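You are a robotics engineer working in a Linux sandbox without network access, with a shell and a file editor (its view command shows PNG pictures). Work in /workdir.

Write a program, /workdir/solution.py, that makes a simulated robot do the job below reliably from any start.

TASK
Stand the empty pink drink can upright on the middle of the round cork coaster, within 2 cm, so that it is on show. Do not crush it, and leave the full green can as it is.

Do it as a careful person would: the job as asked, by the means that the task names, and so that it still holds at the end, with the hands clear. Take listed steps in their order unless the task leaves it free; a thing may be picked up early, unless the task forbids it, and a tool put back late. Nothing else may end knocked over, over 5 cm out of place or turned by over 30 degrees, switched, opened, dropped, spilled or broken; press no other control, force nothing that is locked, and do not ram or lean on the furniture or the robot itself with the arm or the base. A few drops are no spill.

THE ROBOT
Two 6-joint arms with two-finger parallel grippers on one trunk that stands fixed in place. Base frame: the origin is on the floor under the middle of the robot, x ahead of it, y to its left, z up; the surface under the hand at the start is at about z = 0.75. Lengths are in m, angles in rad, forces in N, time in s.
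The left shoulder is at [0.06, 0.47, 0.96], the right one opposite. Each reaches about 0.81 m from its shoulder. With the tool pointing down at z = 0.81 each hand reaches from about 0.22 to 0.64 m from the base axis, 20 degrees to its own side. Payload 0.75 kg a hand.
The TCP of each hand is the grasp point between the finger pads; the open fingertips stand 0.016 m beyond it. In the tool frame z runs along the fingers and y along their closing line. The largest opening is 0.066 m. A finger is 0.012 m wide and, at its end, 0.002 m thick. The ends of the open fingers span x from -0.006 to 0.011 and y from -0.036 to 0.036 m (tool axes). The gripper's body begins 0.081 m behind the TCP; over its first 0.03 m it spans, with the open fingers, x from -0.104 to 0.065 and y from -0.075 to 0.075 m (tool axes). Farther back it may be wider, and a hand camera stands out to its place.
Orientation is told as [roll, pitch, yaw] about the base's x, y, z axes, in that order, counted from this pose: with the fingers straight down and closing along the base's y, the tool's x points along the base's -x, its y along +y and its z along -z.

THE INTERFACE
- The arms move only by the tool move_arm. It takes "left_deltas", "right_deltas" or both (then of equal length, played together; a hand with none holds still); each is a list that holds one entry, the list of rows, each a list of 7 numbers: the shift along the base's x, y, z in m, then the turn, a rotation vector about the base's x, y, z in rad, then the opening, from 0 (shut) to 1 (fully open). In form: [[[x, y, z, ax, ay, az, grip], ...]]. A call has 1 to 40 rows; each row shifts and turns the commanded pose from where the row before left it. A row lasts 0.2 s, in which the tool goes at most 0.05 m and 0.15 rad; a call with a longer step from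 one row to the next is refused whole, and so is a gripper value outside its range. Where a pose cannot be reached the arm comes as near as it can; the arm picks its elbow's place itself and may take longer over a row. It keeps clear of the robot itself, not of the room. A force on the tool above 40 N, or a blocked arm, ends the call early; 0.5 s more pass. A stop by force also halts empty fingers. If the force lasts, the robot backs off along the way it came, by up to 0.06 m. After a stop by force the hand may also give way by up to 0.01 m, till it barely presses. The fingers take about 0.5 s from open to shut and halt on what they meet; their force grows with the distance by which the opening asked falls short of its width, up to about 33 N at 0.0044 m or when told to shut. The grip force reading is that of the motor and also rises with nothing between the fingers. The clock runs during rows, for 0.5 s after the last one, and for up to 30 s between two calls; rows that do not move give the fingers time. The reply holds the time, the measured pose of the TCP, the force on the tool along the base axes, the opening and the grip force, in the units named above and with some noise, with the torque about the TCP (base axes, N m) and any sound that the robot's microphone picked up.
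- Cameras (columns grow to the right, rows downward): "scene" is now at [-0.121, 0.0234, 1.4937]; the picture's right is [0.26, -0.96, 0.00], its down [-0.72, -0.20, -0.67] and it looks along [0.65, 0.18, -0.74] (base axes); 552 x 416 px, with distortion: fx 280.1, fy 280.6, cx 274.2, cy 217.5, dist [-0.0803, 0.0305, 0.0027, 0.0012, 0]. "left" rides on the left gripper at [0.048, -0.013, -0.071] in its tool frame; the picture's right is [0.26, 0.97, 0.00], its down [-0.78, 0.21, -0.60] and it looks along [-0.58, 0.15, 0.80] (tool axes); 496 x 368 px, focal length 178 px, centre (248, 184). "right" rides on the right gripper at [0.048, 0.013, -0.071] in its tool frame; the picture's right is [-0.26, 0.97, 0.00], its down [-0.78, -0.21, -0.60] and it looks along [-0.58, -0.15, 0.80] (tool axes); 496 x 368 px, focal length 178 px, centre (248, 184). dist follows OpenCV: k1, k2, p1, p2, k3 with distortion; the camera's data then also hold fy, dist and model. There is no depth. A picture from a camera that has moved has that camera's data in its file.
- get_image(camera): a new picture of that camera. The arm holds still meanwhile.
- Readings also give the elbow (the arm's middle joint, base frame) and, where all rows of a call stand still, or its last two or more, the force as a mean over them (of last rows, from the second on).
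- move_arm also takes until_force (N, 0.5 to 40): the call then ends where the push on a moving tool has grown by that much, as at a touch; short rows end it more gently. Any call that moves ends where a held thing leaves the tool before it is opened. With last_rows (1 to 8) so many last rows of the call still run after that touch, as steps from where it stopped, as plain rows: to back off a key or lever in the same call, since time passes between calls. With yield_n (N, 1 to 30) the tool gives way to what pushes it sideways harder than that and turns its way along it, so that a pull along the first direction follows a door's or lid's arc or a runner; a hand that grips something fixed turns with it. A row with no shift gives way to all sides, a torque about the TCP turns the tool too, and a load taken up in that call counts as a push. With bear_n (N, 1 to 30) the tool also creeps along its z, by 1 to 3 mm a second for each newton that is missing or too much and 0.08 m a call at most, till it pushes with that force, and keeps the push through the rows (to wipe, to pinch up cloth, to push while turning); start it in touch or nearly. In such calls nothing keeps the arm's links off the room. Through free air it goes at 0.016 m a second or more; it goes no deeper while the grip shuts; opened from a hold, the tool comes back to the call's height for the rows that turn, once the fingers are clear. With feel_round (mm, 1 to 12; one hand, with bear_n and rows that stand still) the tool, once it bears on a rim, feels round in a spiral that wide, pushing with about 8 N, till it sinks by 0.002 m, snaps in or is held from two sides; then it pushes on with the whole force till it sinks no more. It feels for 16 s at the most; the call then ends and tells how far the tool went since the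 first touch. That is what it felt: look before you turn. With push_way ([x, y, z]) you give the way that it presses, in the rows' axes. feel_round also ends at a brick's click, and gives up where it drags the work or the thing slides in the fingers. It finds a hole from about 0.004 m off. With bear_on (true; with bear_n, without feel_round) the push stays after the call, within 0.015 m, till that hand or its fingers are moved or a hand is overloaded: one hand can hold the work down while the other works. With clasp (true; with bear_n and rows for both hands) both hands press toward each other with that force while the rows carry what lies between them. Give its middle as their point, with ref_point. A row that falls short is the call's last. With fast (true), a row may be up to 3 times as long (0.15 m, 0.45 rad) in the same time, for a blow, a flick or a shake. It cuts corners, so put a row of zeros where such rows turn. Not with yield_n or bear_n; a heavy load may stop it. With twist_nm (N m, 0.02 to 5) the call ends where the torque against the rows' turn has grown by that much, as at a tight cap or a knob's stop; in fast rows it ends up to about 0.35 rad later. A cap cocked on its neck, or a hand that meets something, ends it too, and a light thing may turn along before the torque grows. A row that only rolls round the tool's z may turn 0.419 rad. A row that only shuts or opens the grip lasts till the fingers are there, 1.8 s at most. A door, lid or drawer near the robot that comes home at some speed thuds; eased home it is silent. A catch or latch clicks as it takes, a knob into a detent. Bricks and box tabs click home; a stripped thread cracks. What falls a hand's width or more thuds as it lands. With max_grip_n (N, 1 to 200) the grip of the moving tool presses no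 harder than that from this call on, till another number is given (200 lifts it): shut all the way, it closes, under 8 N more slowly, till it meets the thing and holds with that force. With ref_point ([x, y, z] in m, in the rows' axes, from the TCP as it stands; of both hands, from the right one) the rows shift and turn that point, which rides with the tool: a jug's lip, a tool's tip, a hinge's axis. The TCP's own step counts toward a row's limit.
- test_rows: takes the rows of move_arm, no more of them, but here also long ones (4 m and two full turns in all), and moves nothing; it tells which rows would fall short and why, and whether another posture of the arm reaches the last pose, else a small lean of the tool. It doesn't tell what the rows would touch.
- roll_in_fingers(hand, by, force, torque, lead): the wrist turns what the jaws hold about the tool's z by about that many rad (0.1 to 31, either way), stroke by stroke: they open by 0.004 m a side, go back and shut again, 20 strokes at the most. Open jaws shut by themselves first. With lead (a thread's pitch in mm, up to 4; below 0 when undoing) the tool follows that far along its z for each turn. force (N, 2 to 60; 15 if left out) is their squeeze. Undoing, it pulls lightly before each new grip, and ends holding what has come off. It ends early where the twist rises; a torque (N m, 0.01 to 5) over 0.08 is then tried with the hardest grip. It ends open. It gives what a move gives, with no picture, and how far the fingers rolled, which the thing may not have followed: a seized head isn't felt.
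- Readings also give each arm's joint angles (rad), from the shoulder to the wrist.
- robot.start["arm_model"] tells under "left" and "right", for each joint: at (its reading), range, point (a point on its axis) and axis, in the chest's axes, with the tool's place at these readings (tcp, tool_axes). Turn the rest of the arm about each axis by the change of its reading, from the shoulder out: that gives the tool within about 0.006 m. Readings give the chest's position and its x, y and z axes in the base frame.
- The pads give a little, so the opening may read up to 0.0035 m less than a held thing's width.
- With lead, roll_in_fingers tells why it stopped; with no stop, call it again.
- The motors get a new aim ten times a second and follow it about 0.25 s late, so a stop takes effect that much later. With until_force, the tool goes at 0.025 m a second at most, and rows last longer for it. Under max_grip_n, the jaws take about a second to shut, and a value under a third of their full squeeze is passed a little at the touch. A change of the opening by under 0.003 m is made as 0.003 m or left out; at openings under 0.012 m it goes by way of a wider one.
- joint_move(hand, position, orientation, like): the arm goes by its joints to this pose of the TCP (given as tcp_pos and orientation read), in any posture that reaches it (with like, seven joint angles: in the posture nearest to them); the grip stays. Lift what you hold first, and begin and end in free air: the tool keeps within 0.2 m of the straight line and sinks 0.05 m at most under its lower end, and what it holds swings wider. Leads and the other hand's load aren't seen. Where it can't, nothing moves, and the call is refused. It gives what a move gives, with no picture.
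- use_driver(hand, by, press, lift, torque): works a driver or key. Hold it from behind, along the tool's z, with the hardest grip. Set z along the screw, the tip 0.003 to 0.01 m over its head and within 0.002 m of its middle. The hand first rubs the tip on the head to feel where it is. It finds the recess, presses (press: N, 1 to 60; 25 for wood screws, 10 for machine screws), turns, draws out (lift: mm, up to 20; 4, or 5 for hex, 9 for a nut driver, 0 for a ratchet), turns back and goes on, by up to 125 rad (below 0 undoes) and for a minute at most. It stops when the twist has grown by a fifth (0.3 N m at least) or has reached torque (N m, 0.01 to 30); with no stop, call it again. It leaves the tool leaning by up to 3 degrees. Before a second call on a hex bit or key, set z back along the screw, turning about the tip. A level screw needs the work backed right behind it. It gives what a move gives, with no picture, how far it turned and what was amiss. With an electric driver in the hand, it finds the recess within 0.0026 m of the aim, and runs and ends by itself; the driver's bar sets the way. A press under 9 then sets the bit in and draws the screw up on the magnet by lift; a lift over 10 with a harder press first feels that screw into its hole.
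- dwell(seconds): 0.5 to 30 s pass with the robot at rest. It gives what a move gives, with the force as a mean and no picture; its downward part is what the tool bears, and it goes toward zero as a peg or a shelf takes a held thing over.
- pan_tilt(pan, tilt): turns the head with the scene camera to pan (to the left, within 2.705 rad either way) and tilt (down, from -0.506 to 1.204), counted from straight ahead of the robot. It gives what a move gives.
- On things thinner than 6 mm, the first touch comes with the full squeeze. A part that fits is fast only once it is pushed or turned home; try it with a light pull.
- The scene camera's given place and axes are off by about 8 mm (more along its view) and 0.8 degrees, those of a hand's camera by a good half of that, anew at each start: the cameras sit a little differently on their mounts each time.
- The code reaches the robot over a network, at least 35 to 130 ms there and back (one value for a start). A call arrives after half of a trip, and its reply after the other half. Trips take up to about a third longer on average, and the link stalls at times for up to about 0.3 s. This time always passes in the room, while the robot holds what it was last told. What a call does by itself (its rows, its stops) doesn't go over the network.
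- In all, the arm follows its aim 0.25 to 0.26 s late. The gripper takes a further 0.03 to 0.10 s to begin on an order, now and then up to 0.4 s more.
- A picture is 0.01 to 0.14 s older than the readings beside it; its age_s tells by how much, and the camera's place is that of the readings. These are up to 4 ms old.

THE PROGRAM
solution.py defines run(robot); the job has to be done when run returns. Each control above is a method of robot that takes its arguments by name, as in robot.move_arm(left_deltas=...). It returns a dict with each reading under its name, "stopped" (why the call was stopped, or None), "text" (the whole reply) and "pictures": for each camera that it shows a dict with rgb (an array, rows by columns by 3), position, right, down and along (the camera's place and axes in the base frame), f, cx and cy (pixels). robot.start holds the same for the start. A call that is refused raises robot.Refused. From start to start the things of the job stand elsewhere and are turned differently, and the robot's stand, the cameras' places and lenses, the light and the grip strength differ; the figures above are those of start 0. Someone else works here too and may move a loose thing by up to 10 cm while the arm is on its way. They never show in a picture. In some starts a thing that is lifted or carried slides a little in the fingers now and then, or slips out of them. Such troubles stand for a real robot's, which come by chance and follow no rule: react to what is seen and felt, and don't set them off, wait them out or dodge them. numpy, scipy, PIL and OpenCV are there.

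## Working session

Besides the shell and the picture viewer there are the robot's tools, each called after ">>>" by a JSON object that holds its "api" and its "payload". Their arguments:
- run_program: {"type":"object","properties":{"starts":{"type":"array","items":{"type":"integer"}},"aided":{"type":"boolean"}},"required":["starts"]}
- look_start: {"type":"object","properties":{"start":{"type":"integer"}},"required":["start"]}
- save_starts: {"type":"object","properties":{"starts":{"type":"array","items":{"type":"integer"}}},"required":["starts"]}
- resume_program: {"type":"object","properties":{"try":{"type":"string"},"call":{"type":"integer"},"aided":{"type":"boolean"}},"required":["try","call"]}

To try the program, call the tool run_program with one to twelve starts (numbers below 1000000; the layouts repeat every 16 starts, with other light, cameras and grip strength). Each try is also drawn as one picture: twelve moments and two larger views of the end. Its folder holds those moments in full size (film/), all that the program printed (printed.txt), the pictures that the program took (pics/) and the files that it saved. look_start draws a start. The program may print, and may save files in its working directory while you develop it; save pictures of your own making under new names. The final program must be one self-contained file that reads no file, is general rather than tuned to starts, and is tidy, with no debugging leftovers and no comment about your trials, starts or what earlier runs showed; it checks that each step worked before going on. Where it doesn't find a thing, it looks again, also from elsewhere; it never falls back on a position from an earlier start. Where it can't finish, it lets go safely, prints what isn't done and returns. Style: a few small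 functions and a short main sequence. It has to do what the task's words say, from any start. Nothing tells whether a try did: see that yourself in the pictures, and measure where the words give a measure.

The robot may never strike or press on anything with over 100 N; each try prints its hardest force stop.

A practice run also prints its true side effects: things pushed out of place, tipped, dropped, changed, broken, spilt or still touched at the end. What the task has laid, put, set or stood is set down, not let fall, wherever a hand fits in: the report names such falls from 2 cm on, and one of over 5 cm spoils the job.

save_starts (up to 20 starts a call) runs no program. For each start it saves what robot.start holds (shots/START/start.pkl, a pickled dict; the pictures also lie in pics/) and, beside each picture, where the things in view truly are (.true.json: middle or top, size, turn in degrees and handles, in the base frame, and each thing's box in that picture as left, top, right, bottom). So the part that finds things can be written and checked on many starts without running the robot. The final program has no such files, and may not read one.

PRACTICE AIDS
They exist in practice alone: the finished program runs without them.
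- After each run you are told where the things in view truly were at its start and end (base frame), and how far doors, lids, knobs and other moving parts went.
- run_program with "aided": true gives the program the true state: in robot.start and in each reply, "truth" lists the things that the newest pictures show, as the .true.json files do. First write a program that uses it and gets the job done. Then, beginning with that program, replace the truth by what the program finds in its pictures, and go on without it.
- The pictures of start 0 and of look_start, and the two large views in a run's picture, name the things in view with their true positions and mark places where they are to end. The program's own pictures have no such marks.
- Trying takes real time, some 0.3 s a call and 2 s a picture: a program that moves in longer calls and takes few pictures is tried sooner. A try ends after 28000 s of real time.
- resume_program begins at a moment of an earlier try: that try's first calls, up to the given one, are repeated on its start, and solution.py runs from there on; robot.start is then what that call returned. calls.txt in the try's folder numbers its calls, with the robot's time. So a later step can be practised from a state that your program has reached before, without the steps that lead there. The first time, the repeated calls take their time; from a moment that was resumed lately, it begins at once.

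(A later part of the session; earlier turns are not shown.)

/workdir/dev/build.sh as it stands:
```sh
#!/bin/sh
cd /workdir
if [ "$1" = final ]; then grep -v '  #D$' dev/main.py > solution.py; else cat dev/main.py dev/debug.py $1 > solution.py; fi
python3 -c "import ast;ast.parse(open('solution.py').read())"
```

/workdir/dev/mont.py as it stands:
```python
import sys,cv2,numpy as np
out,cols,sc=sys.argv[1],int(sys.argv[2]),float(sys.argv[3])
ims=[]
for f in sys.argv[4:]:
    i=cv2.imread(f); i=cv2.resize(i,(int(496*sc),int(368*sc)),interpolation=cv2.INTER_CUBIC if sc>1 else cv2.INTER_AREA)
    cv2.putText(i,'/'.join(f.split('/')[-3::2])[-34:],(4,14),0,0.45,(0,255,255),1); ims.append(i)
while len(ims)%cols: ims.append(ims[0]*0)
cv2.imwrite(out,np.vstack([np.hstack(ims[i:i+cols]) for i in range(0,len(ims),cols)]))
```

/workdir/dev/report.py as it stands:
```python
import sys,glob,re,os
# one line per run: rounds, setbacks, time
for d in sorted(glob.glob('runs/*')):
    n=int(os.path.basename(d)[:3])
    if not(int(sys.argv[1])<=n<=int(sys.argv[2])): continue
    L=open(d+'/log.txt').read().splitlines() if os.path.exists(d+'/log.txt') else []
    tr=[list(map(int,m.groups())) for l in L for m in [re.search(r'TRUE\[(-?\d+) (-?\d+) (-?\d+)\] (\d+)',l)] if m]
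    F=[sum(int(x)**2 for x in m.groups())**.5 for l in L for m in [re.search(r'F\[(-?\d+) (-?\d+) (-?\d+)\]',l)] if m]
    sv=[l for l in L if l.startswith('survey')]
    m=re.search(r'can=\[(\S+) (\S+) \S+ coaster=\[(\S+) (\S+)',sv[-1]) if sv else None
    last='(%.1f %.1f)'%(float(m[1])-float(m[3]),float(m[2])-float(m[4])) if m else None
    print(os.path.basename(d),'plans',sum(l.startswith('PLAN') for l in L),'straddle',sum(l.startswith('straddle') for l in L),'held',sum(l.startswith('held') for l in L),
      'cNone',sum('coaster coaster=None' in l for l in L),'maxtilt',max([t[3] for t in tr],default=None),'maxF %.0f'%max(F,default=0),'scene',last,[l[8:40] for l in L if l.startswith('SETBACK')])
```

>>> {"api": "run_program", "payload": {"starts": [101,107,109,106,103,99], "aided": true}}

```text
start 101: the program ran to its end; ended at 122 s after 114 calls; force stops 0; side effects: can is still touched; picture: runs/009_start101/film.png
truly, at the start (base frame, m): empty drink can middle [0.486, -0.107, 0.807], turned 105.0 degrees; coaster top [0.435, 0.193, 0.756], turned 19.0 degrees; drink can middle [0.396, -0.2, 0.807], turned -90.0 degrees; coaster middle [0.435, 0.193, 0.753], turned 19.0 degrees; earbud case lid middle [0.605, -0.05, 0.771], turned to -0.0 degrees (shut 0.0, open 105.0); earbud case middle [0.605, -0.05, 0.758], turned -98.0 degrees; red usb stick middle [0.615, -0.126, 0.754], turned 45.0 degrees; pen middle [0.583, 0.1, 0.755], turned -88.0 degrees; paint brush middle [0.617, -0.265, 0.758], turned -99.0 degrees; smart watch middle [0.625, 0.165, 0.755], turned 2.0 degrees; buckle watch strap middle [0.623, 0.218, 0.752], turned to 0.9 degrees (shut -20.0, open 75.0); long watch strap middle [0.627, 0.1, 0.752], turned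 to 0.8 degrees (shut -20.0, open 75.0); second alt key middle [0.701, -0.138, 0.776], slid to -0.0 (shut 0.0, open 0.004); space bar middle [0.704, -0.067, 0.776], slid to -0.0 (shut 0.0, open 0.004); function key middle [0.7, -0.162, 0.776], slid to -0.0 (shut 0.0, open 0.004); menu key middle [0.699, -0.185, 0.776], slid to -0.0 (shut 0.0, open 0.004)
truly, at the end (base frame, m): empty drink can middle [0.282, -0.401, 0.972], turned 92.0 degrees; coaster top [0.435, 0.193, 0.756], turned 19.0 degrees; drink can middle [0.396, -0.2, 0.807], turned -90.0 degrees; socket block switch middle [0.378, -0.6, 0.791], turned to 7.0 degrees (shut -7.0, open 7.0); coaster middle [0.435, 0.193, 0.753], turned 19.0 degrees; mouse dock plug middle [0.534, -0.6, 0.805], turned -90.0 degrees; mouse dock lead middle [0.603, -0.507, 0.763]; blue phone middle [0.622, 0.355, 0.754], turned 11.0 degrees; paint brush middle [0.617, -0.265, 0.758], turned -99.0 degrees; desk lamp middle [0.546, 0.742, 0.955], turned 85.0 degrees
truly, parts that move: earbud case lid turns from 0 (shut) to 105 (open) degrees: -0 at the start, -0 to -0 on the way, -0 at the end; buckle watch strap turns from -20 (shut) to 75 (open) degrees: 0.9 at the start, 0.9 to 0.9 on the way, 0.9 at the end; long watch strap turns from -20 (shut) to 75 (open) degrees: 0.8 at the start, 0.8 to 0.8 on the way, 0.8 at the end; second alt key slides from 0 (shut) to 4 (open) mm: -0 at the start, -0 to -0 on the way, -0 at the end; space bar slides from 0 (shut) to 4 (open) mm: -0 at the start, -0 to -0 on the way, -0 at the end; function key slides from 0 (shut) to 4 (open) mm: -0 at the start, -0 to -0 on the way, -0 at the end; menu key slides from 0 (shut) to 4 (open) mm: -0 at the start, -0 to -0 on the way, -0 at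 the end; socket block switch turns from -7 (shut) to 7 (open) degrees: 7 at the start, 7 to 7 on the way, 7 at the end
PLAN right cost 0.72 lean/turn [-0.3  0. ] [469.5 -9.9 750.0]
SETBACK the can is no longer where it was
PLAN right cost 0.78 lean/turn [-0.3  0. ] [475.7 -13.0 750.0]
SETBACK no standing pink can was found
SETBACK no standing pink can was found
SETBACK no standing pink can was found
SETBACK no standing pink can was found
SETBACK no standing pink can was found
SETBACK no standing pink can was found
SETBACK no standing pink can was found
Not done: no standing pink can was found

start 107: the program ran to its end; ended at 155 s after 145 calls; force stops 0; side effects: can is still touched; picture: runs/009_start107/film.png
truly, at the start (base frame, m): empty drink can middle [0.477, -0.102, 0.807], turned 23.0 degrees; coaster top [0.482, 0.076, 0.756], turned 76.0 degrees; drink can middle [0.465, -0.235, 0.807], turned -90.0 degrees; coaster middle [0.482, 0.076, 0.753], turned 76.0 degrees; earbud case lid middle [0.605, -0.15, 0.771], turned to -0.0 degrees (shut 0.0, open 105.0); blue phone middle [0.622, 0.255, 0.754], turned 11.0 degrees; earbud case middle [0.605, -0.15, 0.758], turned -98.0 degrees; buckle watch strap middle [0.623, 0.118, 0.752], turned to 0.9 degrees (shut -20.0, open 75.0); red usb stick middle [0.615, -0.226, 0.754], turned 45.0 degrees; smart watch middle [0.625, 0.065, 0.755], turned 2.0 degrees; pen middle [0.583, 0.0, 0.755], turned -88.0 degrees; paint brush middle [0.617, -0.365, 0.758], turned -99.0 degrees; long watch strap middle [0.627, 0.0, 0.752], turned to 0.8 degrees (shut -20.0, open 75.0); second alt key middle [0.701, -0.238, 0.776], slid to -0.0 (shut 0.0, open 0.004); function key middle [0.7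, -0.262, 0.776], slid to -0.0 (shut 0.0, open 0.004); menu key middle [0.699, -0.286, 0.776], slid to -0.0 (shut 0.0, open 0.004)
truly, at the end (base frame, m): empty drink can middle [0.29, 0.412, 0.994], turned 59.0 degrees; coaster top [0.483, 0.077, 0.756], turned 75.0 degrees; drink can middle [0.465, -0.235, 0.807], turned -90.0 degrees; desk lamp middle [0.546, 0.642, 0.955], turned 85.0 degrees; socket block switch middle [0.378, -0.7, 0.791], turned to 7.0 degrees (shut -7.0, open 7.0); blue pencil middle [0.629, 0.549, 0.819], turned -86.0 degrees; yellow pencil middle [0.642, 0.548, 0.828], turned -86.0 degrees; pen pot middle [0.628, 0.535, 0.799], turned -90.0 degrees; paint brush middle [0.617, -0.365, 0.758], turned -99.0 degrees; mouse dock plug middle [0.534, -0.7, 0.805], turned -90.0 degrees; blue phone middle [0.622, 0.255, 0.754], turned 11.0 degrees
truly, parts that move: earbud case lid turns from 0 (shut) to 105 (open) degrees: -0 at the start, -0 to -0 on the way, -0 at the end; buckle watch strap turns from -20 (shut) to 75 (open) degrees: 0.9 at the start, 0.9 to 1 on the way, 1 at the end; long watch strap turns from -20 (shut) to 75 (open) degrees: 0.8 at the start, 0.8 to 0.8 on the way, 0.8 at the end; second alt key slides from 0 (shut) to 4 (open) mm: -0 at the start, -0 to -0 on the way, -0 at the end; function key slides from 0 (shut) to 4 (open) mm: -0 at the start, -0 to -0 on the way, -0 at the end; menu key slides from 0 (shut) to 4 (open) mm: -0 at the start, -0 to -0 on the way, -0 at the end; socket block switch turns from -7 (shut) to 7 (open) degrees: 7 at the start, 7 to 7 on the way, 7 at the end; space bar slides from 0 (shut) to 4 (open) mm: -0 at the start, -0 to -0 on the way, -0 at the end
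PLAN right cost 0.81 lean/turn [-0.75  0.  ] None
PLAN left cost 0.66 lean/turn [-0.65  0.  ] None
SETBACK no standing pink can was found
SETBACK no standing pink can was found
SETBACK no standing pink can was found
SETBACK no standing pink can was found
SETBACK no standing pink can was found
SETBACK no standing pink can was found
SETBACK no standing pink can was found
Not done: no standing pink can was found

start 109: the program ran to its end; ended at 95 s after 106 calls; force stops 0; side effects: can is still touched; picture: runs/009_start109/film.png
truly, at the start (base frame, m): empty drink can middle [0.424, -0.131, 0.807], turned 67.0 degrees; coaster top [0.474, 0.087, 0.756], turned 12.0 degrees; drink can middle [0.514, -0.2, 0.807], turned -90.0 degrees; red usb stick middle [0.615, -0.126, 0.754], turned 45.0 degrees; earbud case lid middle [0.605, -0.05, 0.771], turned to -0.0 degrees (shut 0.0, open 105.0); paint brush middle [0.617, -0.265, 0.758], turned -99.0 degrees; earbud case middle [0.605, -0.05, 0.758], turned -98.0 degrees; coaster middle [0.474, 0.087, 0.753], turned 12.0 degrees; menu key middle [0.699, -0.186, 0.776], slid to -0.0 (shut 0.0, open 0.004); second control key middle [0.698, -0.209, 0.776], slid to -0.0 (shut 0.0, open 0.004); function key middle [0.7, -0.162, 0.776], slid to -0.0 (shut 0.0, open 0.004); second alt key middle [0.701, -0.138, 0.776], slid to -0.0 (shut 0.0, open 0.004); second shift key middle [0.717, -0.196, 0.776], slid to -0.0 (shut 0.0, open 0.004); full-stop key middle [0.72, -0.141, 0.776], slid to -0.0 (shut 0.0, open 0.004); space bar middle [0.704, -0.067, 0.776], slid to -0.0 (shut 0.0, open 0.004); comma key middle [0.72, -0.122, 0.776], slid to -0.0 (shut 0.0, open 0.004)
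truly, at the end (base frame, m): empty drink can middle [0.291, -0.408, 0.97], turned 42.0 degrees; coaster top [0.474, 0.087, 0.756], turned 12.0 degrees; socket block switch middle [0.378, -0.6, 0.791], turned to 7.0 degrees (shut -7.0, open 7.0); drink can middle [0.514, -0.2, 0.807], turned -90.0 degrees; mouse dock plug middle [0.534, -0.6, 0.805], turned -90.0 degrees; mouse dock lead middle [0.603, -0.507, 0.763]; blue phone middle [0.622, 0.355, 0.754], turned 11.0 degrees; paint brush middle [0.617, -0.265, 0.758], turned -99.0 degrees; desk lamp middle [0.546, 0.742, 0.955], turned 85.0 degrees; coaster middle [0.474, 0.087, 0.753], turned 12.0 degrees
truly, parts that move: earbud case lid turns from 0 (shut) to 105 (open) degrees: -0 at the start, -0 to -0 on the way, -0 at the end; menu key slides from 0 (shut) to 4 (open) mm: -0 at the start, -0 to -0 on the way, -0 at the end; second control key slides from 0 (shut) to 4 (open) mm: -0 at the start, -0 to -0 on the way, -0 at the end; function key slides from 0 (shut) to 4 (open) mm: -0 at the start, -0 to -0 on the way, -0 at the end; second alt key slides from 0 (shut) to 4 (open) mm: -0 at the start, -0 to -0 on the way, -0 at the end; second shift key slides from 0 (shut) to 4 (open) mm: -0 at the start, -0 to -0 on the way, -0 at the end; full-stop key slides from 0 (shut) to 4 (open) mm: -0 at the start, -0 to -0 on the way, -0 at the end; space bar slides from 0 (shut) to 4 (open) mm: -0 at the start, -0 to -0 on the way, -0 at the end
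PLAN right cost 0.55 lean/turn [-0.2  0. ] [428.8 -4.0 750.0]
SETBACK no standing pink can was found
SETBACK no standing pink can was found
SETBACK no standing pink can was found
SETBACK no standing pink can was found
SETBACK no standing pink can was found
SETBACK no standing pink can was found
SETBACK no standing pink can was found
SETBACK no standing pink can was found
Not done: no standing pink can was found

start 106: the program ran to its end; ended at 82 s after 66 calls; force stops 0; side effects: none; picture: runs/009_start106/film.png
truly, at the start (base frame, m): empty drink can middle [0.556, -0.103, 0.807], turned 77.0 degrees; coaster top [0.43, 0.061, 0.756], turned 35.0 degrees; drink can middle [0.467, -0.25, 0.807], turned -90.0 degrees; coaster middle [0.43, 0.061, 0.753], turned 35.0 degrees; earbud case lid middle [0.655, -0.1, 0.771], turned to -0.0 degrees (shut 0.0, open 105.0); red usb stick middle [0.665, -0.176, 0.754], turned 45.0 degrees; earbud case middle [0.655, -0.1, 0.758], turned -98.0 degrees; paint brush middle [0.667, -0.315, 0.758], turned -99.0 degrees; function key middle [0.75, -0.212, 0.776], slid to -0.0 (shut 0.0, open 0.004); menu key middle [0.749, -0.236, 0.776], slid to -0.0 (shut 0.0, open 0.004); second alt key middle [0.751, -0.188, 0.776], slid to -0.0 (shut 0.0, open 0.004); second control key middle [0.748, -0.259, 0.776], slid to -0.0 (shut 0.0, open 0.004); pen middle [0.633, 0.05, 0.755], turned -88.0 degrees
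truly, at the end (base frame, m): empty drink can middle [0.429, 0.058, 0.813], turned 83.0 degrees; coaster top [0.431, 0.059, 0.756], turned 35.0 degrees; drink can middle [0.467, -0.25, 0.807], turned -90.0 degrees; socket block switch middle [0.428, -0.65, 0.791], turned to 7.0 degrees (shut -7.0, open 7.0); desk lamp middle [0.596, 0.692, 0.955], turned 85.0 degrees; mouse dock plug middle [0.584, -0.65, 0.805], turned -90.0 degrees; coaster middle [0.431, 0.059, 0.753], turned 35.0 degrees
truly, parts that move: earbud case lid turns from 0 (shut) to 105 (open) degrees: -0 at the start, -0 to -0 on the way, -0 at the end; function key slides from 0 (shut) to 4 (open) mm: -0 at the start, -0 to -0 on the way, -0 at the end; menu key slides from 0 (shut) to 4 (open) mm: -0 at the start, -0 to -0 on the way, -0 at the end; second alt key slides from 0 (shut) to 4 (open) mm: -0 at the start, -0 to -0 on the way, -0 at the end; second control key slides from 0 (shut) to 4 (open) mm: -0 at the start, -0 to -0 on the way, -0 at the end; socket block switch turns from -7 (shut) to 7 (open) degrees: 7 at the start, 7 to 7 on the way, 7 at the end; space bar slides from 0 (shut) to 4 (open) mm: -0 at the start, -0 to -0 on the way, -0 at the end; alt key slides from 0 (shut) to 4 (open) mm: -0 at the start, -0 to -0 on the way, -0 at the end
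PLAN right cost 0.50 lean/turn [-0.5  0. ] None
SETBACK the can is no longer where it was
PLAN right cost 0.80 lean/turn [-0.8  0. ] None
The pink can stands on the middle of the coaster.

start 103: the program ran to its end; ended at 103 s after 109 calls; force stops 0; side effects: can is still touched; picture: runs/009_start103/film.png
truly, at the start (base frame, m): empty drink can middle [0.382, -0.254, 0.807], turned -22.0 degrees; coaster top [0.445, -0.095, 0.756], turned 178.0 degrees; drink can middle [0.415, -0.352, 0.807], turned -90.0 degrees; coaster middle [0.445, -0.095, 0.753], turned 178.0 degrees; pen middle [0.533, 0.0, 0.755], turned -88.0 degrees; paint brush middle [0.567, -0.365, 0.758], turned -99.0 degrees; red usb stick middle [0.565, -0.226, 0.754], turned 45.0 degrees; long watch strap middle [0.577, 0.0, 0.752], turned to 0.8 degrees (shut -20.0, open 75.0); smart watch middle [0.575, 0.065, 0.755], turned 2.0 degrees; earbud case lid middle [0.555, -0.15, 0.771], turned to -0.0 degrees (shut 0.0, open 105.0); earbud case middle [0.555, -0.15, 0.758], turned -98.0 degrees; buckle watch strap middle [0.573, 0.118, 0.752], turned to 0.9 degrees (shut -20.0, open 75.0); second control key middle [0.648, -0.309, 0.776], slid to -0.0 (shut 0.0, open 0.004); menu key middle [0.649, -0.286, 0.776], slid to -0.0 (shut 0.0, open 0.004); function key middle [0.65, -0.262, 0.776], slid to -0.0 (shut 0.0, open 0.004); second alt key middle [0.651, -0.238, 0.776], slid to -0.0 (shut 0.0, open 0.004)
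truly, at the end (base frame, m): empty drink can middle [0.291, -0.399, 0.986], turned -37.0 degrees; coaster top [0.447, -0.095, 0.756], turned 178.0 degrees; drink can middle [0.415, -0.352, 0.807], turned -90.0 degrees; desk lamp middle [0.496, 0.642, 0.955], turned 85.0 degrees; blue pencil middle [0.579, 0.549, 0.819], turned -86.0 degrees; yellow pencil middle [0.592, 0.548, 0.828], turned -86.0 degrees; socket block switch middle [0.328, -0.7, 0.791], turned to 7.0 degrees (shut -7.0, open 7.0); paint brush middle [0.567, -0.365, 0.758], turned -99.0 degrees; pen pot middle [0.578, 0.535, 0.799], turned -90.0 degrees; desk lamp switch middle [0.436, 0.69, 0.772], slid to -0.0 (shut 0.0, open 0.002); blue phone middle [0.572, 0.255, 0.754], turned 11.0 degrees; mouse dock plug middle [0.484, -0.7, 0.805], turned -90.0 degrees; red usb stick middle [0.565, -0.226, 0.754], turned 45.0 degrees; mouse dock lead middle [0.553, -0.607, 0.763]; coaster middle [0.447, -0.095, 0.753], turned 178.0 degrees; earbud case lid middle [0.555, -0.15, 0.771], turned to -0.0 degrees (shut 0.0, open 105.0)
truly, parts that move: long watch strap turns from -20 (shut) to 75 (open) degrees: 0.8 at the start, 0.8 to 0.8 on the way, 0.8 at the end; earbud case lid turns from 0 (shut) to 105 (open) degrees: -0 at the start, -0 to -0 on the way, -0 at the end; buckle watch strap turns from -20 (shut) to 75 (open) degrees: 0.9 at the start, 0.9 to 0.9 on the way, 0.9 at the end; second control key slides from 0 (shut) to 4 (open) mm: -0 at the start, -0 to -0 on the way, -0 at the end; menu key slides from 0 (shut) to 4 (open) mm: -0 at the start, -0 to -0 on the way, -0 at the end; function key slides from 0 (shut) to 4 (open) mm: -0 at the start, -0 to -0 on the way, -0 at the end; second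 alt key slides from 0 (shut) to 4 (open) mm: -0 at the start, -0 to -0 on the way, -0 at the end; second shift key slides from 0 (shut) to 4 (open) mm: -0 at the start, -0 to -0 on the way, -0 at the end
PLAN right cost 0.15 lean/turn [-0.15  0.  ] None
SETBACK no standing pink can was found
SETBACK no standing pink can was found
SETBACK no standing pink can was found
SETBACK no standing pink can was found
SETBACK no standing pink can was found
SETBACK no standing pink can was found
SETBACK no standing pink can was found
SETBACK no standing pink can was found
Not done: no standing pink can was found

start 99: the program ran to its end; ended at 277 s after 250 calls; force stops 0; side effects: can is still touched; picture: runs/009_start99/film.png
truly, at the start (base frame, m): empty drink can middle [0.436, -0.056, 0.807], turned -117.0 degrees; coaster top [0.337, 0.192, 0.756], turned 129.0 degrees; drink can middle [0.415, -0.184, 0.807], turned -90.0 degrees; coaster middle [0.337, 0.192, 0.753], turned 129.0 degrees; pen middle [0.533, 0.0, 0.755], turned -88.0 degrees; blue phone middle [0.572, 0.255, 0.754], turned 11.0 degrees; earbud case lid middle [0.555, -0.15, 0.771], turned to -0.0 degrees (shut 0.0, open 105.0); earbud case middle [0.555, -0.15, 0.758], turned -98.0 degrees; long watch strap middle [0.577, 0.0, 0.752], turned to 0.8 degrees (shut -20.0, open 75.0); smart watch middle [0.575, 0.065, 0.755], turned 2.0 degrees; blue pencil middle [0.579, 0.549, 0.819], turned -86.0 degrees; yellow pencil middle [0.592, 0.548, 0.828], turned -86.0 degrees; pen pot middle [0.578, 0.535, 0.799], turned -90.0 degrees; buckle watch strap middle [0.573, 0.118, 0.752], turned to 0.9 degrees (shut -20.0, open 75.0); desk lamp middle [0.496, 0.642, 0.955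], turned 85.0 degrees; red usb stick middle [0.565, -0.226, 0.754], turned 45.0 degrees
truly, at the end (base frame, m): empty drink can middle [0.285, -0.394, 0.98], turned -142.0 degrees; coaster top [0.337, 0.192, 0.756], turned 129.0 degrees; drink can middle [0.415, -0.184, 0.807], turned -90.0 degrees; desk lamp middle [0.496, 0.642, 0.955], turned 85.0 degrees; coaster middle [0.337, 0.192, 0.753], turned 129.0 degrees; blue pencil middle [0.579, 0.549, 0.819], turned -86.0 degrees; yellow pencil middle [0.592, 0.548, 0.828], turned -86.0 degrees; socket block switch middle [0.328, -0.7, 0.791], turned to 7.0 degrees (shut -7.0, open 7.0); paint brush middle [0.567, -0.365, 0.758], turned -99.0 degrees; pen pot middle [0.578, 0.535, 0.799], turned -90.0 degrees; desk lamp switch middle [0.436, 0.69, 0.772], slid to -0.0 (shut 0.0, open 0.002); blue phone middle [0.572, 0.255, 0.754], turned 11.0 degrees; red usb stick middle [0.565, -0.226, 0.754], turned 45.0 degrees; mouse dock plug middle [0.484, -0.7, 0.805], turned -90.0 degrees; mouse dock lead middle [0.553, -0.607, 0.763]; earbud case lid middle [0.555, -0.15, 0.771], turned to -0.0 degrees (shut 0.0, open 105.0)
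truly, parts that move: earbud case lid turns from 0 (shut) to 105 (open) degrees: -0 at the start, -0 to -0 on the way, -0 at the end; long watch strap turns from -20 (shut) to 75 (open) degrees: 0.8 at the start, 0.8 to 0.8 on the way, 0.8 at the end; buckle watch strap turns from -20 (shut) to 75 (open) degrees: 0.9 at the start, 0.9 to 0.9 on the way, 0.9 at the end; desk lamp switch slides from 0 (shut) to 2 (open) mm: -0 at the start, -0 to -0 on the way, -0 at the end; second control key slides from 0 (shut) to 4 (open) mm: -0 at the start, -0 to -0 on the way, -0 at the end; socket block switch turns from -7 (shut) to 7 (open) degrees: 7 at the start, 7 to 7 on the way, 7 at the end; alt key slides from 0 (shut) to 4 (open) mm: -0 at the start, -0 to -0 on the way, -0 at the end; system key slides from 0 (shut) to 4 (open) mm: -0 at the start, -0 to -0 on the way, -0 at the end
PLAN right cost 0.48 lean/turn [-0.2  0. ] [408.2 4.4 750.0]
PLAN right cost 0.43 lean/turn [-0.15  0.  ] [356.6 -2.6 750.0]
SETBACK the can is no longer where it was
PLAN right cost 0.43 lean/turn [-0.15  0.  ] [351.5 1.2 750.0]
SETBACK the can is no longer where it was
PLAN right cost 0.43 lean/turn [-0.15  0.  ] [351.2 1.9 750.0]
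PLAN right cost 0.43 lean/turn [-0.15  0.  ] [348.9 2.8 750.0]
PLAN right cost 0.43 lean/turn [-0.15  0.  ] [350.5 -2.3 750.0]
SETBACK the can is no longer where it was
PLAN right cost 0.43 lean/turn [-0.15  0.  ] [351.2 1.6 750.0]
SETBACK the can is no longer where it was
PLAN right cost 0.43 lean/turn [-0.15  0.  ] [350.6 1.6 750.0]
Not done: the can is not on the middle of the coaster
```

```bash
cd /workdir && for s in 103 109; do echo == $s; grep -v '^coaster' runs/009_start$s/log.txt | cut -c1-170 | head -32; done
```

```text
== 103
survey can=[387.4 -263.6 750.0] coaster=[448.2 -101.3 750.0] green=[432.0 -376.0 750.0] | cal 0.96 [-4.1 4.2 -1.9];cal 0.93 [-8.4 -1.9 10.6];pink can 0.75 0.86;coaster 1.
PLAN right cost 0.15 lean/turn [-0.15  0.  ] None
straddle 0 can=[375.7 -261.1 745.7]/[1.6 1.4] off(x -45.8 y 12.5 d -70.7) gap 66.0/0.0 F[-8 -6 -1] t10 TRUE[382 -254 807] 0 | cal 0.97 [-8.4 -2.1 10.5];pink can 0.61 0.89
straddle 1 can=[378.7 -262.4 749.3]/[1.7 1.5] off(x -7.6 y -2.5 d -29.4) gap 66.0/0.2 F[-12 -9 -1] t11 TRUE[382 -254 807] 0 | cal 1.00 [-8.4 -2.0 10.6];pink can 0.59 0.89
straddle 2 can=[379.2 -262.5 751.4]/[1.7 1.5] off(x 0.6 y -1.6 d -11.1) gap 66.0/0.1 F[-12 -6 0] t13 TRUE[382 -254 807] 0 | cal 1.00 [-8.4 -2.1 10.6];pink can 0.60 0.91
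straddle 3 can=[379.7 -262.2 749.9]/[1.7 1.5] off(x -0.3 y 0.0 d 0.9) gap 66.0/0.1 F[5 3 4] t16 TRUE[382 -254 807] 0 | cal 1.00 [-8.4 -2.0 10.6];pink can 0.64 0.92
straddle 4 can=[380.4 -262.3 749.3]/[1.7 1.6] off(x -0.1 y 0.7 d 13.7) gap 66.0/0.1 F[4 2 7] t18 TRUE[382 -254 807] 0 | cal 1.00 [-8.4 -2.0 10.7];pink can 0.65 0.92
straddle 5 can=[381.0 -261.6 748.3]/[1.8 1.5] off(x -1.8 y -0.4 d 32.6) gap 66.0/0.0 F[3 2 6] t21 TRUE[382 -254 807] 0 | cal 1.00 [-8.4 -2.0 10.7];pink can 0.71 0.98
shut can=[380.9 -261.2 747.6]/[1.7 1.4] off(x -2.2 y -0.0 d 32.3) gap 63.6/4.8 F[0 2 6] t23 TRUE[382 -254 807] 0 | pink can 0.72 0.97
held can=[386.4 -256.5 764.9]/[-1.4 -1.0] off(x -3.1 y 0.0 d 33.2) aim=[380.9 -261.2 765.6] gap 63.6/5.0 F[0 -2 -8] t26 TRUE[384 -252 825] 4 | pink can 0.64 0.95
held can=[413.5 -212.1 765.9]/[1.4 1.3] off(x -3.1 y 0.0 d 33.2) aim=[412.8 -214.1 765.6] gap 63.6/5.0 F[-14 -10 1] t29 TRUE[414 -205 826] 1 | pink can 0.71 0.97
held can=[443.6 -170.5 762.2]/[1.9 1.6] off(x -3.2 y -0.1 d 32.8) aim=[442.5 -171.4 765.6] gap 63.6/5.1 F[6 5 2] t32 TRUE[444 -163 823] 0 | pink can 0.68 0.95
held can=[441.9 -119.4 763.8]/[1.4 1.5] off(x -3.1 y -0.0 d 33.1) aim=[441.7 -120.6 763.0] gap 63.6/5.2 F[-17 -15 -2] t36 TRUE[441 -111 824] 0 | pink can 0.62 0.97
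held can=[443.7 -105.2 764.6]/[1.6 1.4] off(x -3.1 y 0.0 d 33.0) aim=[443.9 -104.2 764.3] gap 63.6/5.0 F[-17 -18 -1] t37 TRUE[443 -97 825] 0 | pink can 0.53 0.97
held can=[442.8 -102.7 756.6]/[2.0 1.4] off(x -3.2 y 0.0 d 32.8) aim=[444.5 -104.5 757.2] gap 63.6/4.9 F[-17 -18 0] t38 TRUE[442 -94 818] 0 | pink can 0.49 0.95
held can=[444.4 -103.3 753.6]/[2.0 1.5] off(x -3.0 y -0.0 d 33.6) aim=[444.5 -104.5 750.2] gap 63.6/4.5 F[-14 -13 3] t40 TRUE[444 -95 814] 0 | pink can 0.48 0.97
opened gap 63.6/5.1 F[-10 -11 3] t42 TRUE[445 -95 813] 0 | 
risen gap 63.6/4.9 F[-2 0 -6] t45 TRUE[444 -98 818] 1 | 
risen gap 63.6/5.1 F[20 21 2] t49 TRUE[446 -95 898] 0 | 
survey can=None coaster=[450.6 -101.5 750.0] green=[432.0 -376.0 750.0] | pink can 0.53 0.31;coaster 1.00 1.00;green 0.58
survey can=None coaster=[450.6 -101.5 750.0] green=[432.0 -376.0 750.0] | pink can 0.10 0.17
survey can=None coaster=[450.6 -101.5 750.0] green=[432.0 -376.0 750.0] | pink can 0.52 0.47
survey can=None coaster=[450.6 -101.5 750.0] green=[432.0 -376.0 750.0] | cal 0.96 [-3.9 4.2 -2.0];pink can 0.00 0.00
survey can=None coaster=[450.6 -101.5 750.0] green=[432.0 -376.0 750.0] | pink can 0.42 0.27
SETBACK no standing pink can was found
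survey can=None coaster=[450.5 -101.2 750.0] green=[432.0 -376.0 750.0] | pink can 0.58 0.42;coaster 0.99 1.00;green 0.58
survey can=None coaster=[450.5 -101.2 750.0] green=[432.0 -376.0 750.0] | pink can 0.09 0.16
survey can=None coaster=[450.5 -101.2 750.0] green=[432.0 -376.0 750.0] | pink can 0.55 0.41
survey can=None coaster=[450.5 -101.2 750.0] green=[432.0 -376.0 750.0] | cal 0.94 [-3.8 4.4 -2.1];pink can 0.00 0.00
survey can=None coaster=[450.5 -101.2 750.0] green=[432.0 -376.0 750.0] | pink can 0.42 0.22
SETBACK no standing pink can was found
survey can=None coaster=[450.6 -101.5 750.0] green=[432.0 -376.0 750.0] | pink can 0.58 0.44;coaster 1.00 1.00;green 0.59
== 109
survey can=[404.6 -119.2 750.0] coaster=[450.6 99.7 750.0] green=[504.0 -192.0 750.0] | cal 1.00 [2.2 1.2 -2.2];cal 0.94 [1.2 -0.8 0.4];pink can 0.66 0.91;coaster 0.97 1.
PLAN right cost 0.55 lean/turn [-0.2  0. ] [428.8 -4.0 750.0]
straddle 0 can=[411.9 -131.4 748.1]/[3.8 -3.0] off(x -44.8 y -26.5 d -57.3) gap 66.0/0.1 F[-9 -10 0] t10 TRUE[424 -131 807] 0 | cal 0.97 [1.2 -0.9 0.4];pink can 0.72 0.92
straddle 1 can=[413.3 -127.1 753.3]/[4.1 -3.2] off(x -9.2 y -0.8 d -28.7) gap 66.0/0.1 F[-12 -10 0] t12 TRUE[424 -131 807] 0 | cal 1.00 [1.3 -0.8 0.4];pink can 0.71 0.91
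straddle 2 can=[414.4 -127.7 754.2]/[4.0 -3.1] off(x 1.2 y -0.8 d -12.6) gap 66.0/0.0 F[-12 -10 -1] t14 TRUE[424 -131 807] 0 | cal 1.00 [1.3 -0.8 0.4];pink can 0.69 0.92
straddle 3 can=[416.1 -128.8 753.4]/[4.0 -3.3] off(x -0.8 y -1.5 d 2.1) gap 66.0/0.1 F[3 1 5] t17 TRUE[424 -131 807] 0 | cal 1.00 [1.3 -0.8 0.5];pink can 0.71 0.92
straddle 4 can=[417.1 -129.3 753.2]/[3.8 -3.1] off(x -0.5 y -0.7 d 14.5) gap 66.0/0.0 F[3 2 5] t18 TRUE[424 -131 808] 0 | cal 1.00 [1.3 -0.8 0.6];pink can 0.72 0.94
straddle 5 can=[417.2 -128.1 752.4]/[3.8 -3.2] off(x -0.9 y -0.1 d 32.2) gap 66.0/0.0 F[3 2 4] t20 TRUE[422 -129 807] 0 | cal 1.00 [1.3 -0.9 0.6];pink can 0.81 0.98
shut can=[417.3 -128.1 751.6]/[4.0 -3.0] off(x -1.3 y -0.1 d 32.0) gap 64.4/5.7 F[5 3 7] t23 TRUE[422 -128 807] 0 | pink can 0.85 0.98
held can=[420.3 -125.0 767.3]/[2.2 -4.5] off(x -1.7 y -0.1 d 32.8) aim=[417.3 -128.1 769.6] gap 64.4/4.8 F[-2 -1 -9] t25 TRUE[424 -127 823] 2 | pink can 0.86 0.97
held can=[425.1 -73.9 772.5]/[3.9 -2.8] off(x -1.7 y -0.1 d 32.8) aim=[423.8 -75.1 769.6] gap 64.4/4.4 F[-1 -2 4] t28 TRUE[431 -74 828] 0 | pink can 0.84 0.98
held can=[425.4 -24.8 766.8]/[4.5 -2.5] off(x -1.6 y -0.1 d 33.2) aim=[427.7 -24.0 769.6] gap 64.4/5.0 F[-16 -18 -1] t31 TRUE[432 -24 821] 0 | pink can 0.84 0.95
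held can=[429.2 -4.0 768.5]/[4.2 -2.9] off(x -1.7 y -0.1 d 32.9) aim=[428.8 -4.0 769.6] gap 64.4/4.6 F[-18 -20 -2] t32 TRUE[435 -3 823] 1 | pink can 0.84 0.95
held can=[427.3 -4.6 753.0]/[4.2 -2.7] off(x -1.6 y -0.0 d 33.2) aim=[428.8 -4.0 756.6] gap 64.4/4.1 F[8 8 6] t35 TRUE[433 -4 808] 0 | pink can 0.84 0.95
held can=[427.6 -4.2 752.9]/[4.6 -2.7] off(x -0.6 y 0.0 d 34.7) aim=[428.8 -4.0 749.6] gap 64.4/4.5 F[8 8 7] t36 TRUE[434 -3 808] 0 | pink can 0.84 0.95
opened gap 64.4/5.1 F[6 7 5] t38 TRUE[433 -3 807] 0 | 
risen gap 64.4/4.0 F[-2 -2 -8] t40 TRUE[431 -7 812] 3 | 
risen gap 64.4/4.4 F[0 0 -9] t44 TRUE[435 -13 889] 5 | 
survey can=None coaster=[450.5 99.7 750.0] green=[504.0 -192.0 750.0] | pink can 0.53 0.41;coaster 0.97 1.00;green 0.60
survey can=None coaster=[450.5 99.7 750.0] green=[504.0 -192.0 750.0] | pink can 0.54 0.36
survey can=None coaster=[450.5 99.7 750.0] green=[504.0 -192.0 750.0] | pink can 0.57 0.50
survey can=None coaster=[450.5 99.7 750.0] green=[504.0 -192.0 750.0] | cal 1.00 [2.1 1.5 -2.3];pink can 0.00 0.00
survey can=None coaster=[450.5 99.7 750.0] green=[504.0 -192.0 750.0] | pink can 0.38 0.31
SETBACK no standing pink can was found
survey can=None coaster=[450.2 99.6 750.0] green=[504.0 -192.0 750.0] | pink can 0.59 0.47;coaster 0.97 1.00;green 0.62
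survey can=None coaster=[450.2 99.6 750.0] green=[504.0 -192.0 750.0] | pink can 0.60 0.30
survey can=None coaster=[450.2 99.6 750.0] green=[504.0 -192.0 750.0] | pink can 0.59 0.39
survey can=None coaster=[450.2 99.6 750.0] green=[504.0 -192.0 750.0] | cal 1.00 [2.1 1.6 -2.4];pink can 0.00 0.00
survey can=None coaster=[450.2 99.6 750.0] green=[504.0 -192.0 750.0] | pink can 0.39 0.30
SETBACK no standing pink can was found
survey can=None coaster=[451.0 99.4 750.0] green=[504.0 -192.0 750.0] | pink can 0.58 0.33;coaster 0.97 1.00;green 0.62
survey can=None coaster=[451.0 99.4 750.0] green=[504.0 -192.0 750.0] | pink can 0.60 0.42
```

```bash
cd /workdir && ls runs/009_start103/pics | head -60 | tr '\n' ' '; python3 dev/report.py 9 9
```

```text
000_left.json 000_left.png 000_right.json 000_right.png 000_scene.json 000_scene.png 005_scene.json 005_scene.png 007_right.json 007_right.png 009_right.json 009_right.png 012_right.json 012_right.png 015_right.json 015_right.png 018_right.json 018_right.png 020_right.json 020_right.png 023_right.json 023_right.png 027_right.json 027_right.png 030_right.json 030_right.png 034_right.json 034_right.png 037_right.json 037_right.png 040_right.json 040_right.png 042_right.json 042_right.png 044_right.json 044_right.png 056_scene.json 056_scene.png 058_scene.json 058_scene.png 060_scene.json 060_scene.png 061_left.json 061_left.png 062_right.json 062_right.png 064_scene.json 064_scene.png 066_scene.json 066_scene.png 068_scene.json 068_scene.png 069_left.json 069_left.png 070_right.json 070_right.png 072_scene.json 072_scene.png 074_scene.json 074_scene.png 009_start101 plans 2 straddle 8 held 7 cNone 2 maxtilt 4 maxF 32 scene None ['the can is no longer where it wa', 'no standing pink can was found', 'no standing pink can was found',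 'no standing pink can was found', 'no standing pink can was found', 'no standing pink can was found', 'no standing pink can was found', 'no standing pink can was found']
009_start103 plans 1 straddle 6 held 7 cNone 0 maxtilt 4 maxF 29 scene None ['no standing pink can was found', 'no standing pink can was found', 'no standing pink can was found', 'no standing pink can was found', 'no standing pink can was found', 'no standing pink can was found', 'no standing pink can was found', 'no standing pink can was found']
009_start106 plans 2 straddle 7 held 9 cNone 3 maxtilt 4 maxF 27 scene (5.4 0.2) ['the can is no longer where it wa']
009_start107 plans 2 straddle 12 held 15 cNone 3 maxtilt 5 maxF 29 scene None ['no standing pink can was found', 'no standing pink can was found', 'no standing pink can was found', 'no standing pink can was found', 'no standing pink can was found', 'no standing pink can was found', 'no standing pink can was found']
009_start109 plans 1 straddle 6 held 6 cNone 3 maxtilt 5 maxF 27 scene None ['no standing pink can was found', 'no standing pink can was found', 'no standing pink can was found', 'no standing pink can was found', 'no standing pink can was found', 'no standing pink can was found', 'no standing pink can was found', 'no standing pink can was found']
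009_start99 plans 8 straddle 28 held 47 cNone 34 maxtilt 25 maxF 34 scene (67.9 -722.2) ['the can is no longer where it wa', 'the can is no longer where it wa', 'the can is no longer where it wa', 'the can is no longer where it wa']
```

```bash
cd /workdir && sed -n 40,50p runs/009_start103/calls.txt; grep -h 'opened\|^shut' runs/00[689]*/log.txt | sed 's/can=.*gap/gap/' | cut -c1-60 | tr '\n' ';'; cat > dev/exp6.py <<'EOF'

def _run(robot):
    def t(tag,g,n=2,**k):
        r=robot.move_arm(right_deltas=[[[0]*6+[g]]*n],**k)
        print('The',tag,g,k,'gap %.1f f %.1f t %.1f'%(r['right_finger_gap']*1e3,r['right_gripper_force'],r['clock']),r['stopped']); print(r['text'])
    t('A',1);t('A',1,8)
    t('shut',0,max_grip_n=4);t('B',1,max_grip_n=200)
    t('shut',0,max_grip_n=4);t('C',1,max_grip_n=4)
    t('shut',0,max_grip_n=4);t('D',0.5,max_grip_n=4);t('D',1)
    t('shut',0,max_grip_n=4);t('E',0,max_grip_n=8);t('E',1)
    t('shut',0,max_grip_n=4);t('F',0,max_grip_n=12);t('F',1)
EOF
dev/build.sh dev/exp6.py
```

```text
40 42.2 s move_arm
41 43.6 s move_arm
42 44.8 s move_arm
43 48.2 s move_arm
44 49.2 s move_arm
45 52.4 s move_arm
46 53.5 s pan_tilt
47 53.6 s get_image
48 55.5 s pan_tilt
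49 55.6 s get_image
50 57.5 s pan_tilt
shut gap 64.8/4.7 F[-5 -3 2] t37 TRUE[373 -143 808] 0 | pink;opened gap 66.1/0.0 F[2 2 5] t59 TRUE[357 87 814] 0 | ;opened gap 66.0/0.1 F[0 -1 6] t30 TRUE[310 147 807] 0 | ;opened gap 66.0/0.0 F[-2 0 5] t52 TRUE[312 149 808] 0 | ;opened gap 66.0/0.1 F[0 1 5] t75 TRUE[312 149 807] 0 | ;opened gap 66.0/0.0 F[0 -2 6] t94 TRUE[315 149 808] 0 | ;opened gap 66.0/0.0 F[0 1 5] t118 TRUE[316 150 807] 0 | ;opened gap 66.0/0.1 F[1 0 7] t139 TRUE[314 148 808] 0 | ;opened gap 66.0/0.1 F[-1 0 1] t196 TRUE[313 148 807] 0 | ;opened gap 65.9/0.0 F[-12 -12 -2] t15 TRUE[514 -203 807] 0 |;shut gap 63.8/5.8 F[5 4 6] t44 TRUE[514 -203 807] 0 | pink c;opened gap 63.4/5.2 F[-1 -1 6] t66 TRUE[473 -16 808] 0 | ;shut gap 63.6/4.8 F[0 2 6] t23 TRUE[382 -254 807] 0 | pink c;opened gap 63.6/5.1 F[-10 -11 3] t42 TRUE[445 -95 813] 0 | ;opened gap 66.0/0.1 F[-9 -8 2] t13 TRUE[579 -10 807] 0 | ;shut gap 64.8/3.8 F[-8 -5 5] t42 TRUE[577 -9 807] 0 | pink c;opened gap 66.0/0.0 F[0 1 0] t69 TRUE[429 59 813] 0 | ;shut gap 64.4/3.4 F[-10 -9 3] t24 TRUE[477 -101 808] 0 | pin;opened gap 65.9/0.0 F[-7 -9 -3] t51 TRUE[558 35 809] 3 | ;shut gap 64.8/3.8 F[-3 3 6] t80 TRUE[557 31 807] 0 | pink ca;opened gap 64.8/3.8 F[-8 8 6] t100 TRUE[482 73 814] 0 | ;shut gap 64.4/5.7 F[5 3 7] t23 TRUE[422 -128 807] 0 | pink c;opened gap 64.4/5.1 F[6 7 5] t38 TRUE[433 -3 807] 0 | ;shut gap 63.8/6.6 F[0 0 6] t24 TRUE[437 -57 807] 0 | pink ca;opened gap 63.6/5.6 F[5 7 7] t39 TRUE[399 12 808] 0 | ;opened gap 63.6/5.5 F[-9 3 -1] t55 TRUE[386 -529 908] 7 | ;opened gap 63.6/5.2 F[1 -1 4] t68 TRUE[369 -516 911] 7 | ;shut gap 63.6/4.7 F[8 -2 6] t93 TRUE[364 -516 1089] 25 | pin;opened gap 63.6/5.1 F[4 11 1] t126 TRUE[322 8 1076] 19 | ;shut gap 63.6/4.9 F[9 0 7] t151 TRUE[360 -513 1088] 23 | pin;opened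 gap 63.6/5.1 F[2 4 -3] t183 TRUE[320 10 1083] 18 | ;opened gap 63.6/4.6 F[-5 2 2] t199 TRUE[367 -529 910] 7 | ;opened gap 63.6/5.2 F[-2 1 3] t213 TRUE[369 -515 910] 7 | ;shut gap 63.6/4.9 F[8 0 7] t237 TRUE[367 -519 1073] 23 | pin;opened gap 63.6/4.9 F[10 26 13] t268 TRUE[323 6 1067] 17 | ;
```

>>> {"api": "resume_program", "payload": {"try": "runs/009_start103", "call": 44, "aided": true}}

```text
start 103: the program ran to its end; ended at 66 s after 15 calls; force stops 0; side effects: can tipped; can was dropped, not set down; picture: runs/010_start103/film.png
truly, at the start (base frame, m): empty drink can middle [0.382, -0.254, 0.807], turned -22.0 degrees; coaster top [0.445, -0.095, 0.756], turned 178.0 degrees; drink can middle [0.415, -0.352, 0.807], turned -90.0 degrees; coaster middle [0.445, -0.095, 0.753], turned 178.0 degrees; pen middle [0.533, 0.0, 0.755], turned -88.0 degrees; paint brush middle [0.567, -0.365, 0.758], turned -99.0 degrees; red usb stick middle [0.565, -0.226, 0.754], turned 45.0 degrees; long watch strap middle [0.577, 0.0, 0.752], turned to 0.8 degrees (shut -20.0, open 75.0); smart watch middle [0.575, 0.065, 0.755], turned 2.0 degrees; earbud case lid middle [0.555, -0.15, 0.771], turned to -0.0 degrees (shut 0.0, open 105.0); earbud case middle [0.555, -0.15, 0.758], turned -98.0 degrees; buckle watch strap middle [0.573, 0.118, 0.752], turned to 0.9 degrees (shut -20.0, open 75.0); second control key middle [0.648, -0.309, 0.776], slid to -0.0 (shut 0.0, open 0.004); menu key middle [0.649, -0.286, 0.776], slid to -0.0 (shut 0.0, open 0.004); function key middle [0.65, -0.262, 0.776], slid to -0.0 (shut 0.0, open 0.004); second alt key middle [0.651, -0.238, 0.776], slid to -0.0 (shut 0.0, open 0.004)
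truly, at the end (base frame, m): empty drink can middle [0.413, -0.179, 0.798], turned -20.0 degrees; coaster top [0.447, -0.095, 0.756], turned 178.0 degrees; coaster middle [0.447, -0.095, 0.753], turned 178.0 degrees; earbud case lid middle [0.555, -0.15, 0.771], turned to -0.0 degrees (shut 0.0, open 105.0); earbud case middle [0.555, -0.15, 0.758], turned -98.0 degrees; pen middle [0.533, 0.0, 0.755], turned -88.0 degrees; long watch strap middle [0.577, 0.0, 0.752], turned to 0.8 degrees (shut -20.0, open 75.0); red usb stick middle [0.565, -0.226, 0.754], turned 45.0 degrees; alt key middle [0.657, -0.095, 0.776], slid to -0.0 (shut 0.0, open 0.004); system key middle [0.658, -0.071, 0.776], slid to -0.0 (shut 0.0, open 0.004); control key middle [0.659, -0.048, 0.776], slid to -0.0 (shut 0.0, open 0.004); space bar middle [0.654, -0.167, 0.776], slid to -0.0 (shut 0.0, open 0.004); smart watch middle [0.575, 0.065, 0.755], turned 2.0 degrees; letter x key middle [0.675, -0.108, 0.776], slid to -0.0 (shut 0.0, open 0.004); letter z key middle [0.676, -0.089, 0.776], slid to -0.0 (shut 0.0, open 0.004); letter c key middle [0.674, -0.127, 0.776], slid to -0.0 (shut 0.0, open 0.004)
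truly, parts that move: long watch strap turns from -20 (shut) to 75 (open) degrees: 0.8 at the start, 0.8 to 0.8 on the way, 0.8 at the end; earbud case lid turns from 0 (shut) to 105 (open) degrees: -0 at the start, -0 to -0 on the way, -0 at the end; buckle watch strap turns from -20 (shut) to 75 (open) degrees: 0.9 at the start, 0.9 to 0.9 on the way, 0.9 at the end; second control key slides from 0 (shut) to 4 (open) mm: -0 at the start, -0 to -0 on the way, -0 at the end; menu key slides from 0 (shut) to 4 (open) mm: -0 at the start, -0 to -0 on the way, -0 at the end; function key slides from 0 (shut) to 4 (open) mm: -0 at the start, -0 to -0 on the way, -0 at the end; second alt key slides from 0 (shut) to 4 (open) mm: -0 at the start, -0 to -0 on the way, -0 at the end; second shift key slides from 0 (shut) to 4 (open) mm: -0 at the start, -0 to -0 on the way, -0 at the end
The A 1 {} gap 63.6 f 5.7 t 50.2 None
The A 1 {} gap 63.6 f 4.9 t 52.4 None
The shut 0 {'max_grip_n': 4} gap 63.6 f 5.1 t 53.4 None
The B 1 {'max_grip_n': 200} gap 63.6 f 4.5 t 54.4 None
The shut 0 {'max_grip_n': 4} gap 63.6 f 5.2 t 55.4 None
The C 1 {'max_grip_n': 4} gap 63.6 f 4.9 t 56.4 None
The shut 0 {'max_grip_n': 4} gap 63.6 f 4.8 t 57.4 None
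The D 0.5 {'max_grip_n': 4} gap 63.6 f 5.4 t 58.4 None
The D 1 {} gap 63.6 f 5.3 t 59.5 None
The shut 0 {'max_grip_n': 4} gap 63.6 f 5.2 t 60.5 None
The E 0 {'max_grip_n': 8} gap 63.6 f 5.6 t 61.5 None
The E 1 {} gap 63.6 f 4.9 t 62.5 None
The shut 0 {'max_grip_n': 4} gap 63.6 f 4.9 t 63.5 None
The F 0 {'max_grip_n': 12} gap 62.9 f 9.7 t 64.5 None
The F 1 {} gap 66.0 f 0.1 t 65.5 None
```

```bash
cd /workdir && for r in 006_start0 009_start106 009_start107 009_start109 009_start101; do echo $r; grep -E '^(shut|held|opened)' runs/$r/log.txt | sed -E 's/^(\w+).*gap ([0-9.]+\/[0-9.]+).*/\1 \2/' | cut -c1,5- | tr '\n' ' '; echo; done; ls runs/008_start4/pics/*.png | tail -6 | tr '\n' ' '; python3 dev/mont.py dev/m.png 3 1.0 $(ls runs/008_start4/pics/*.png | tail -6)
```

```text
006_start0
s 64.8/4.7 h 64.4/3.6 h 64.4/3.4 h 64.4/3.4 h 64.4/3.5 h 64.4/3.7 h 64.4/3.4 h 64.4/3.6 h 64.3/2.7 oed 66.1/0.0 
009_start106
oed 66.0/0.1 s 64.8/3.8 h 64.2/2.9 h 64.2/2.9 h 64.2/2.8 h 64.2/2.9 h 64.2/3.2 h 63.5/4.1 h 63.5/3.3 h 63.5/3.3 h 63.5/4.6 oed 66.0/0.0 
009_start107
s 64.4/3.4 h 64.8/3.4 h 64.4/3.4 h 64.4/2.9 h 64.4/3.7 h 63.6/3.4 h 63.6/3.9 h 63.6/3.9 h 63.6/3.6 h 63.6/3.5 oed 65.9/0.0 s 64.8/3.8 h 64.8/3.3 h 64.8/3.3 h 64.8/3.3 h 64.8/3.0 h 64.8/3.5 h 64.8/3.6 oed 64.8/3.8 
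009_start109
s 64.4/5.7 h 64.4/4.8 h 64.4/4.4 h 64.4/5.0 h 64.4/4.6 h 64.4/4.1 h 64.4/4.5 oed 64.4/5.1 
009_start101
oed 65.9/0.0 s 63.8/5.8 h 63.4/5.3 h 63.4/5.2 h 63.4/5.8 h 63.4/5.2 h 63.4/5.4 h 63.4/4.8 h 63.4/4.6 oed 63.4/5.2 
runs/008_start4/pics/195_left.png runs/008_start4/pics/199_left.png runs/008_start4/pics/204_left.png runs/008_start4/pics/208_left.png runs/008_start4/pics/212_left.png runs/008_start4/pics/219_left.png 
```

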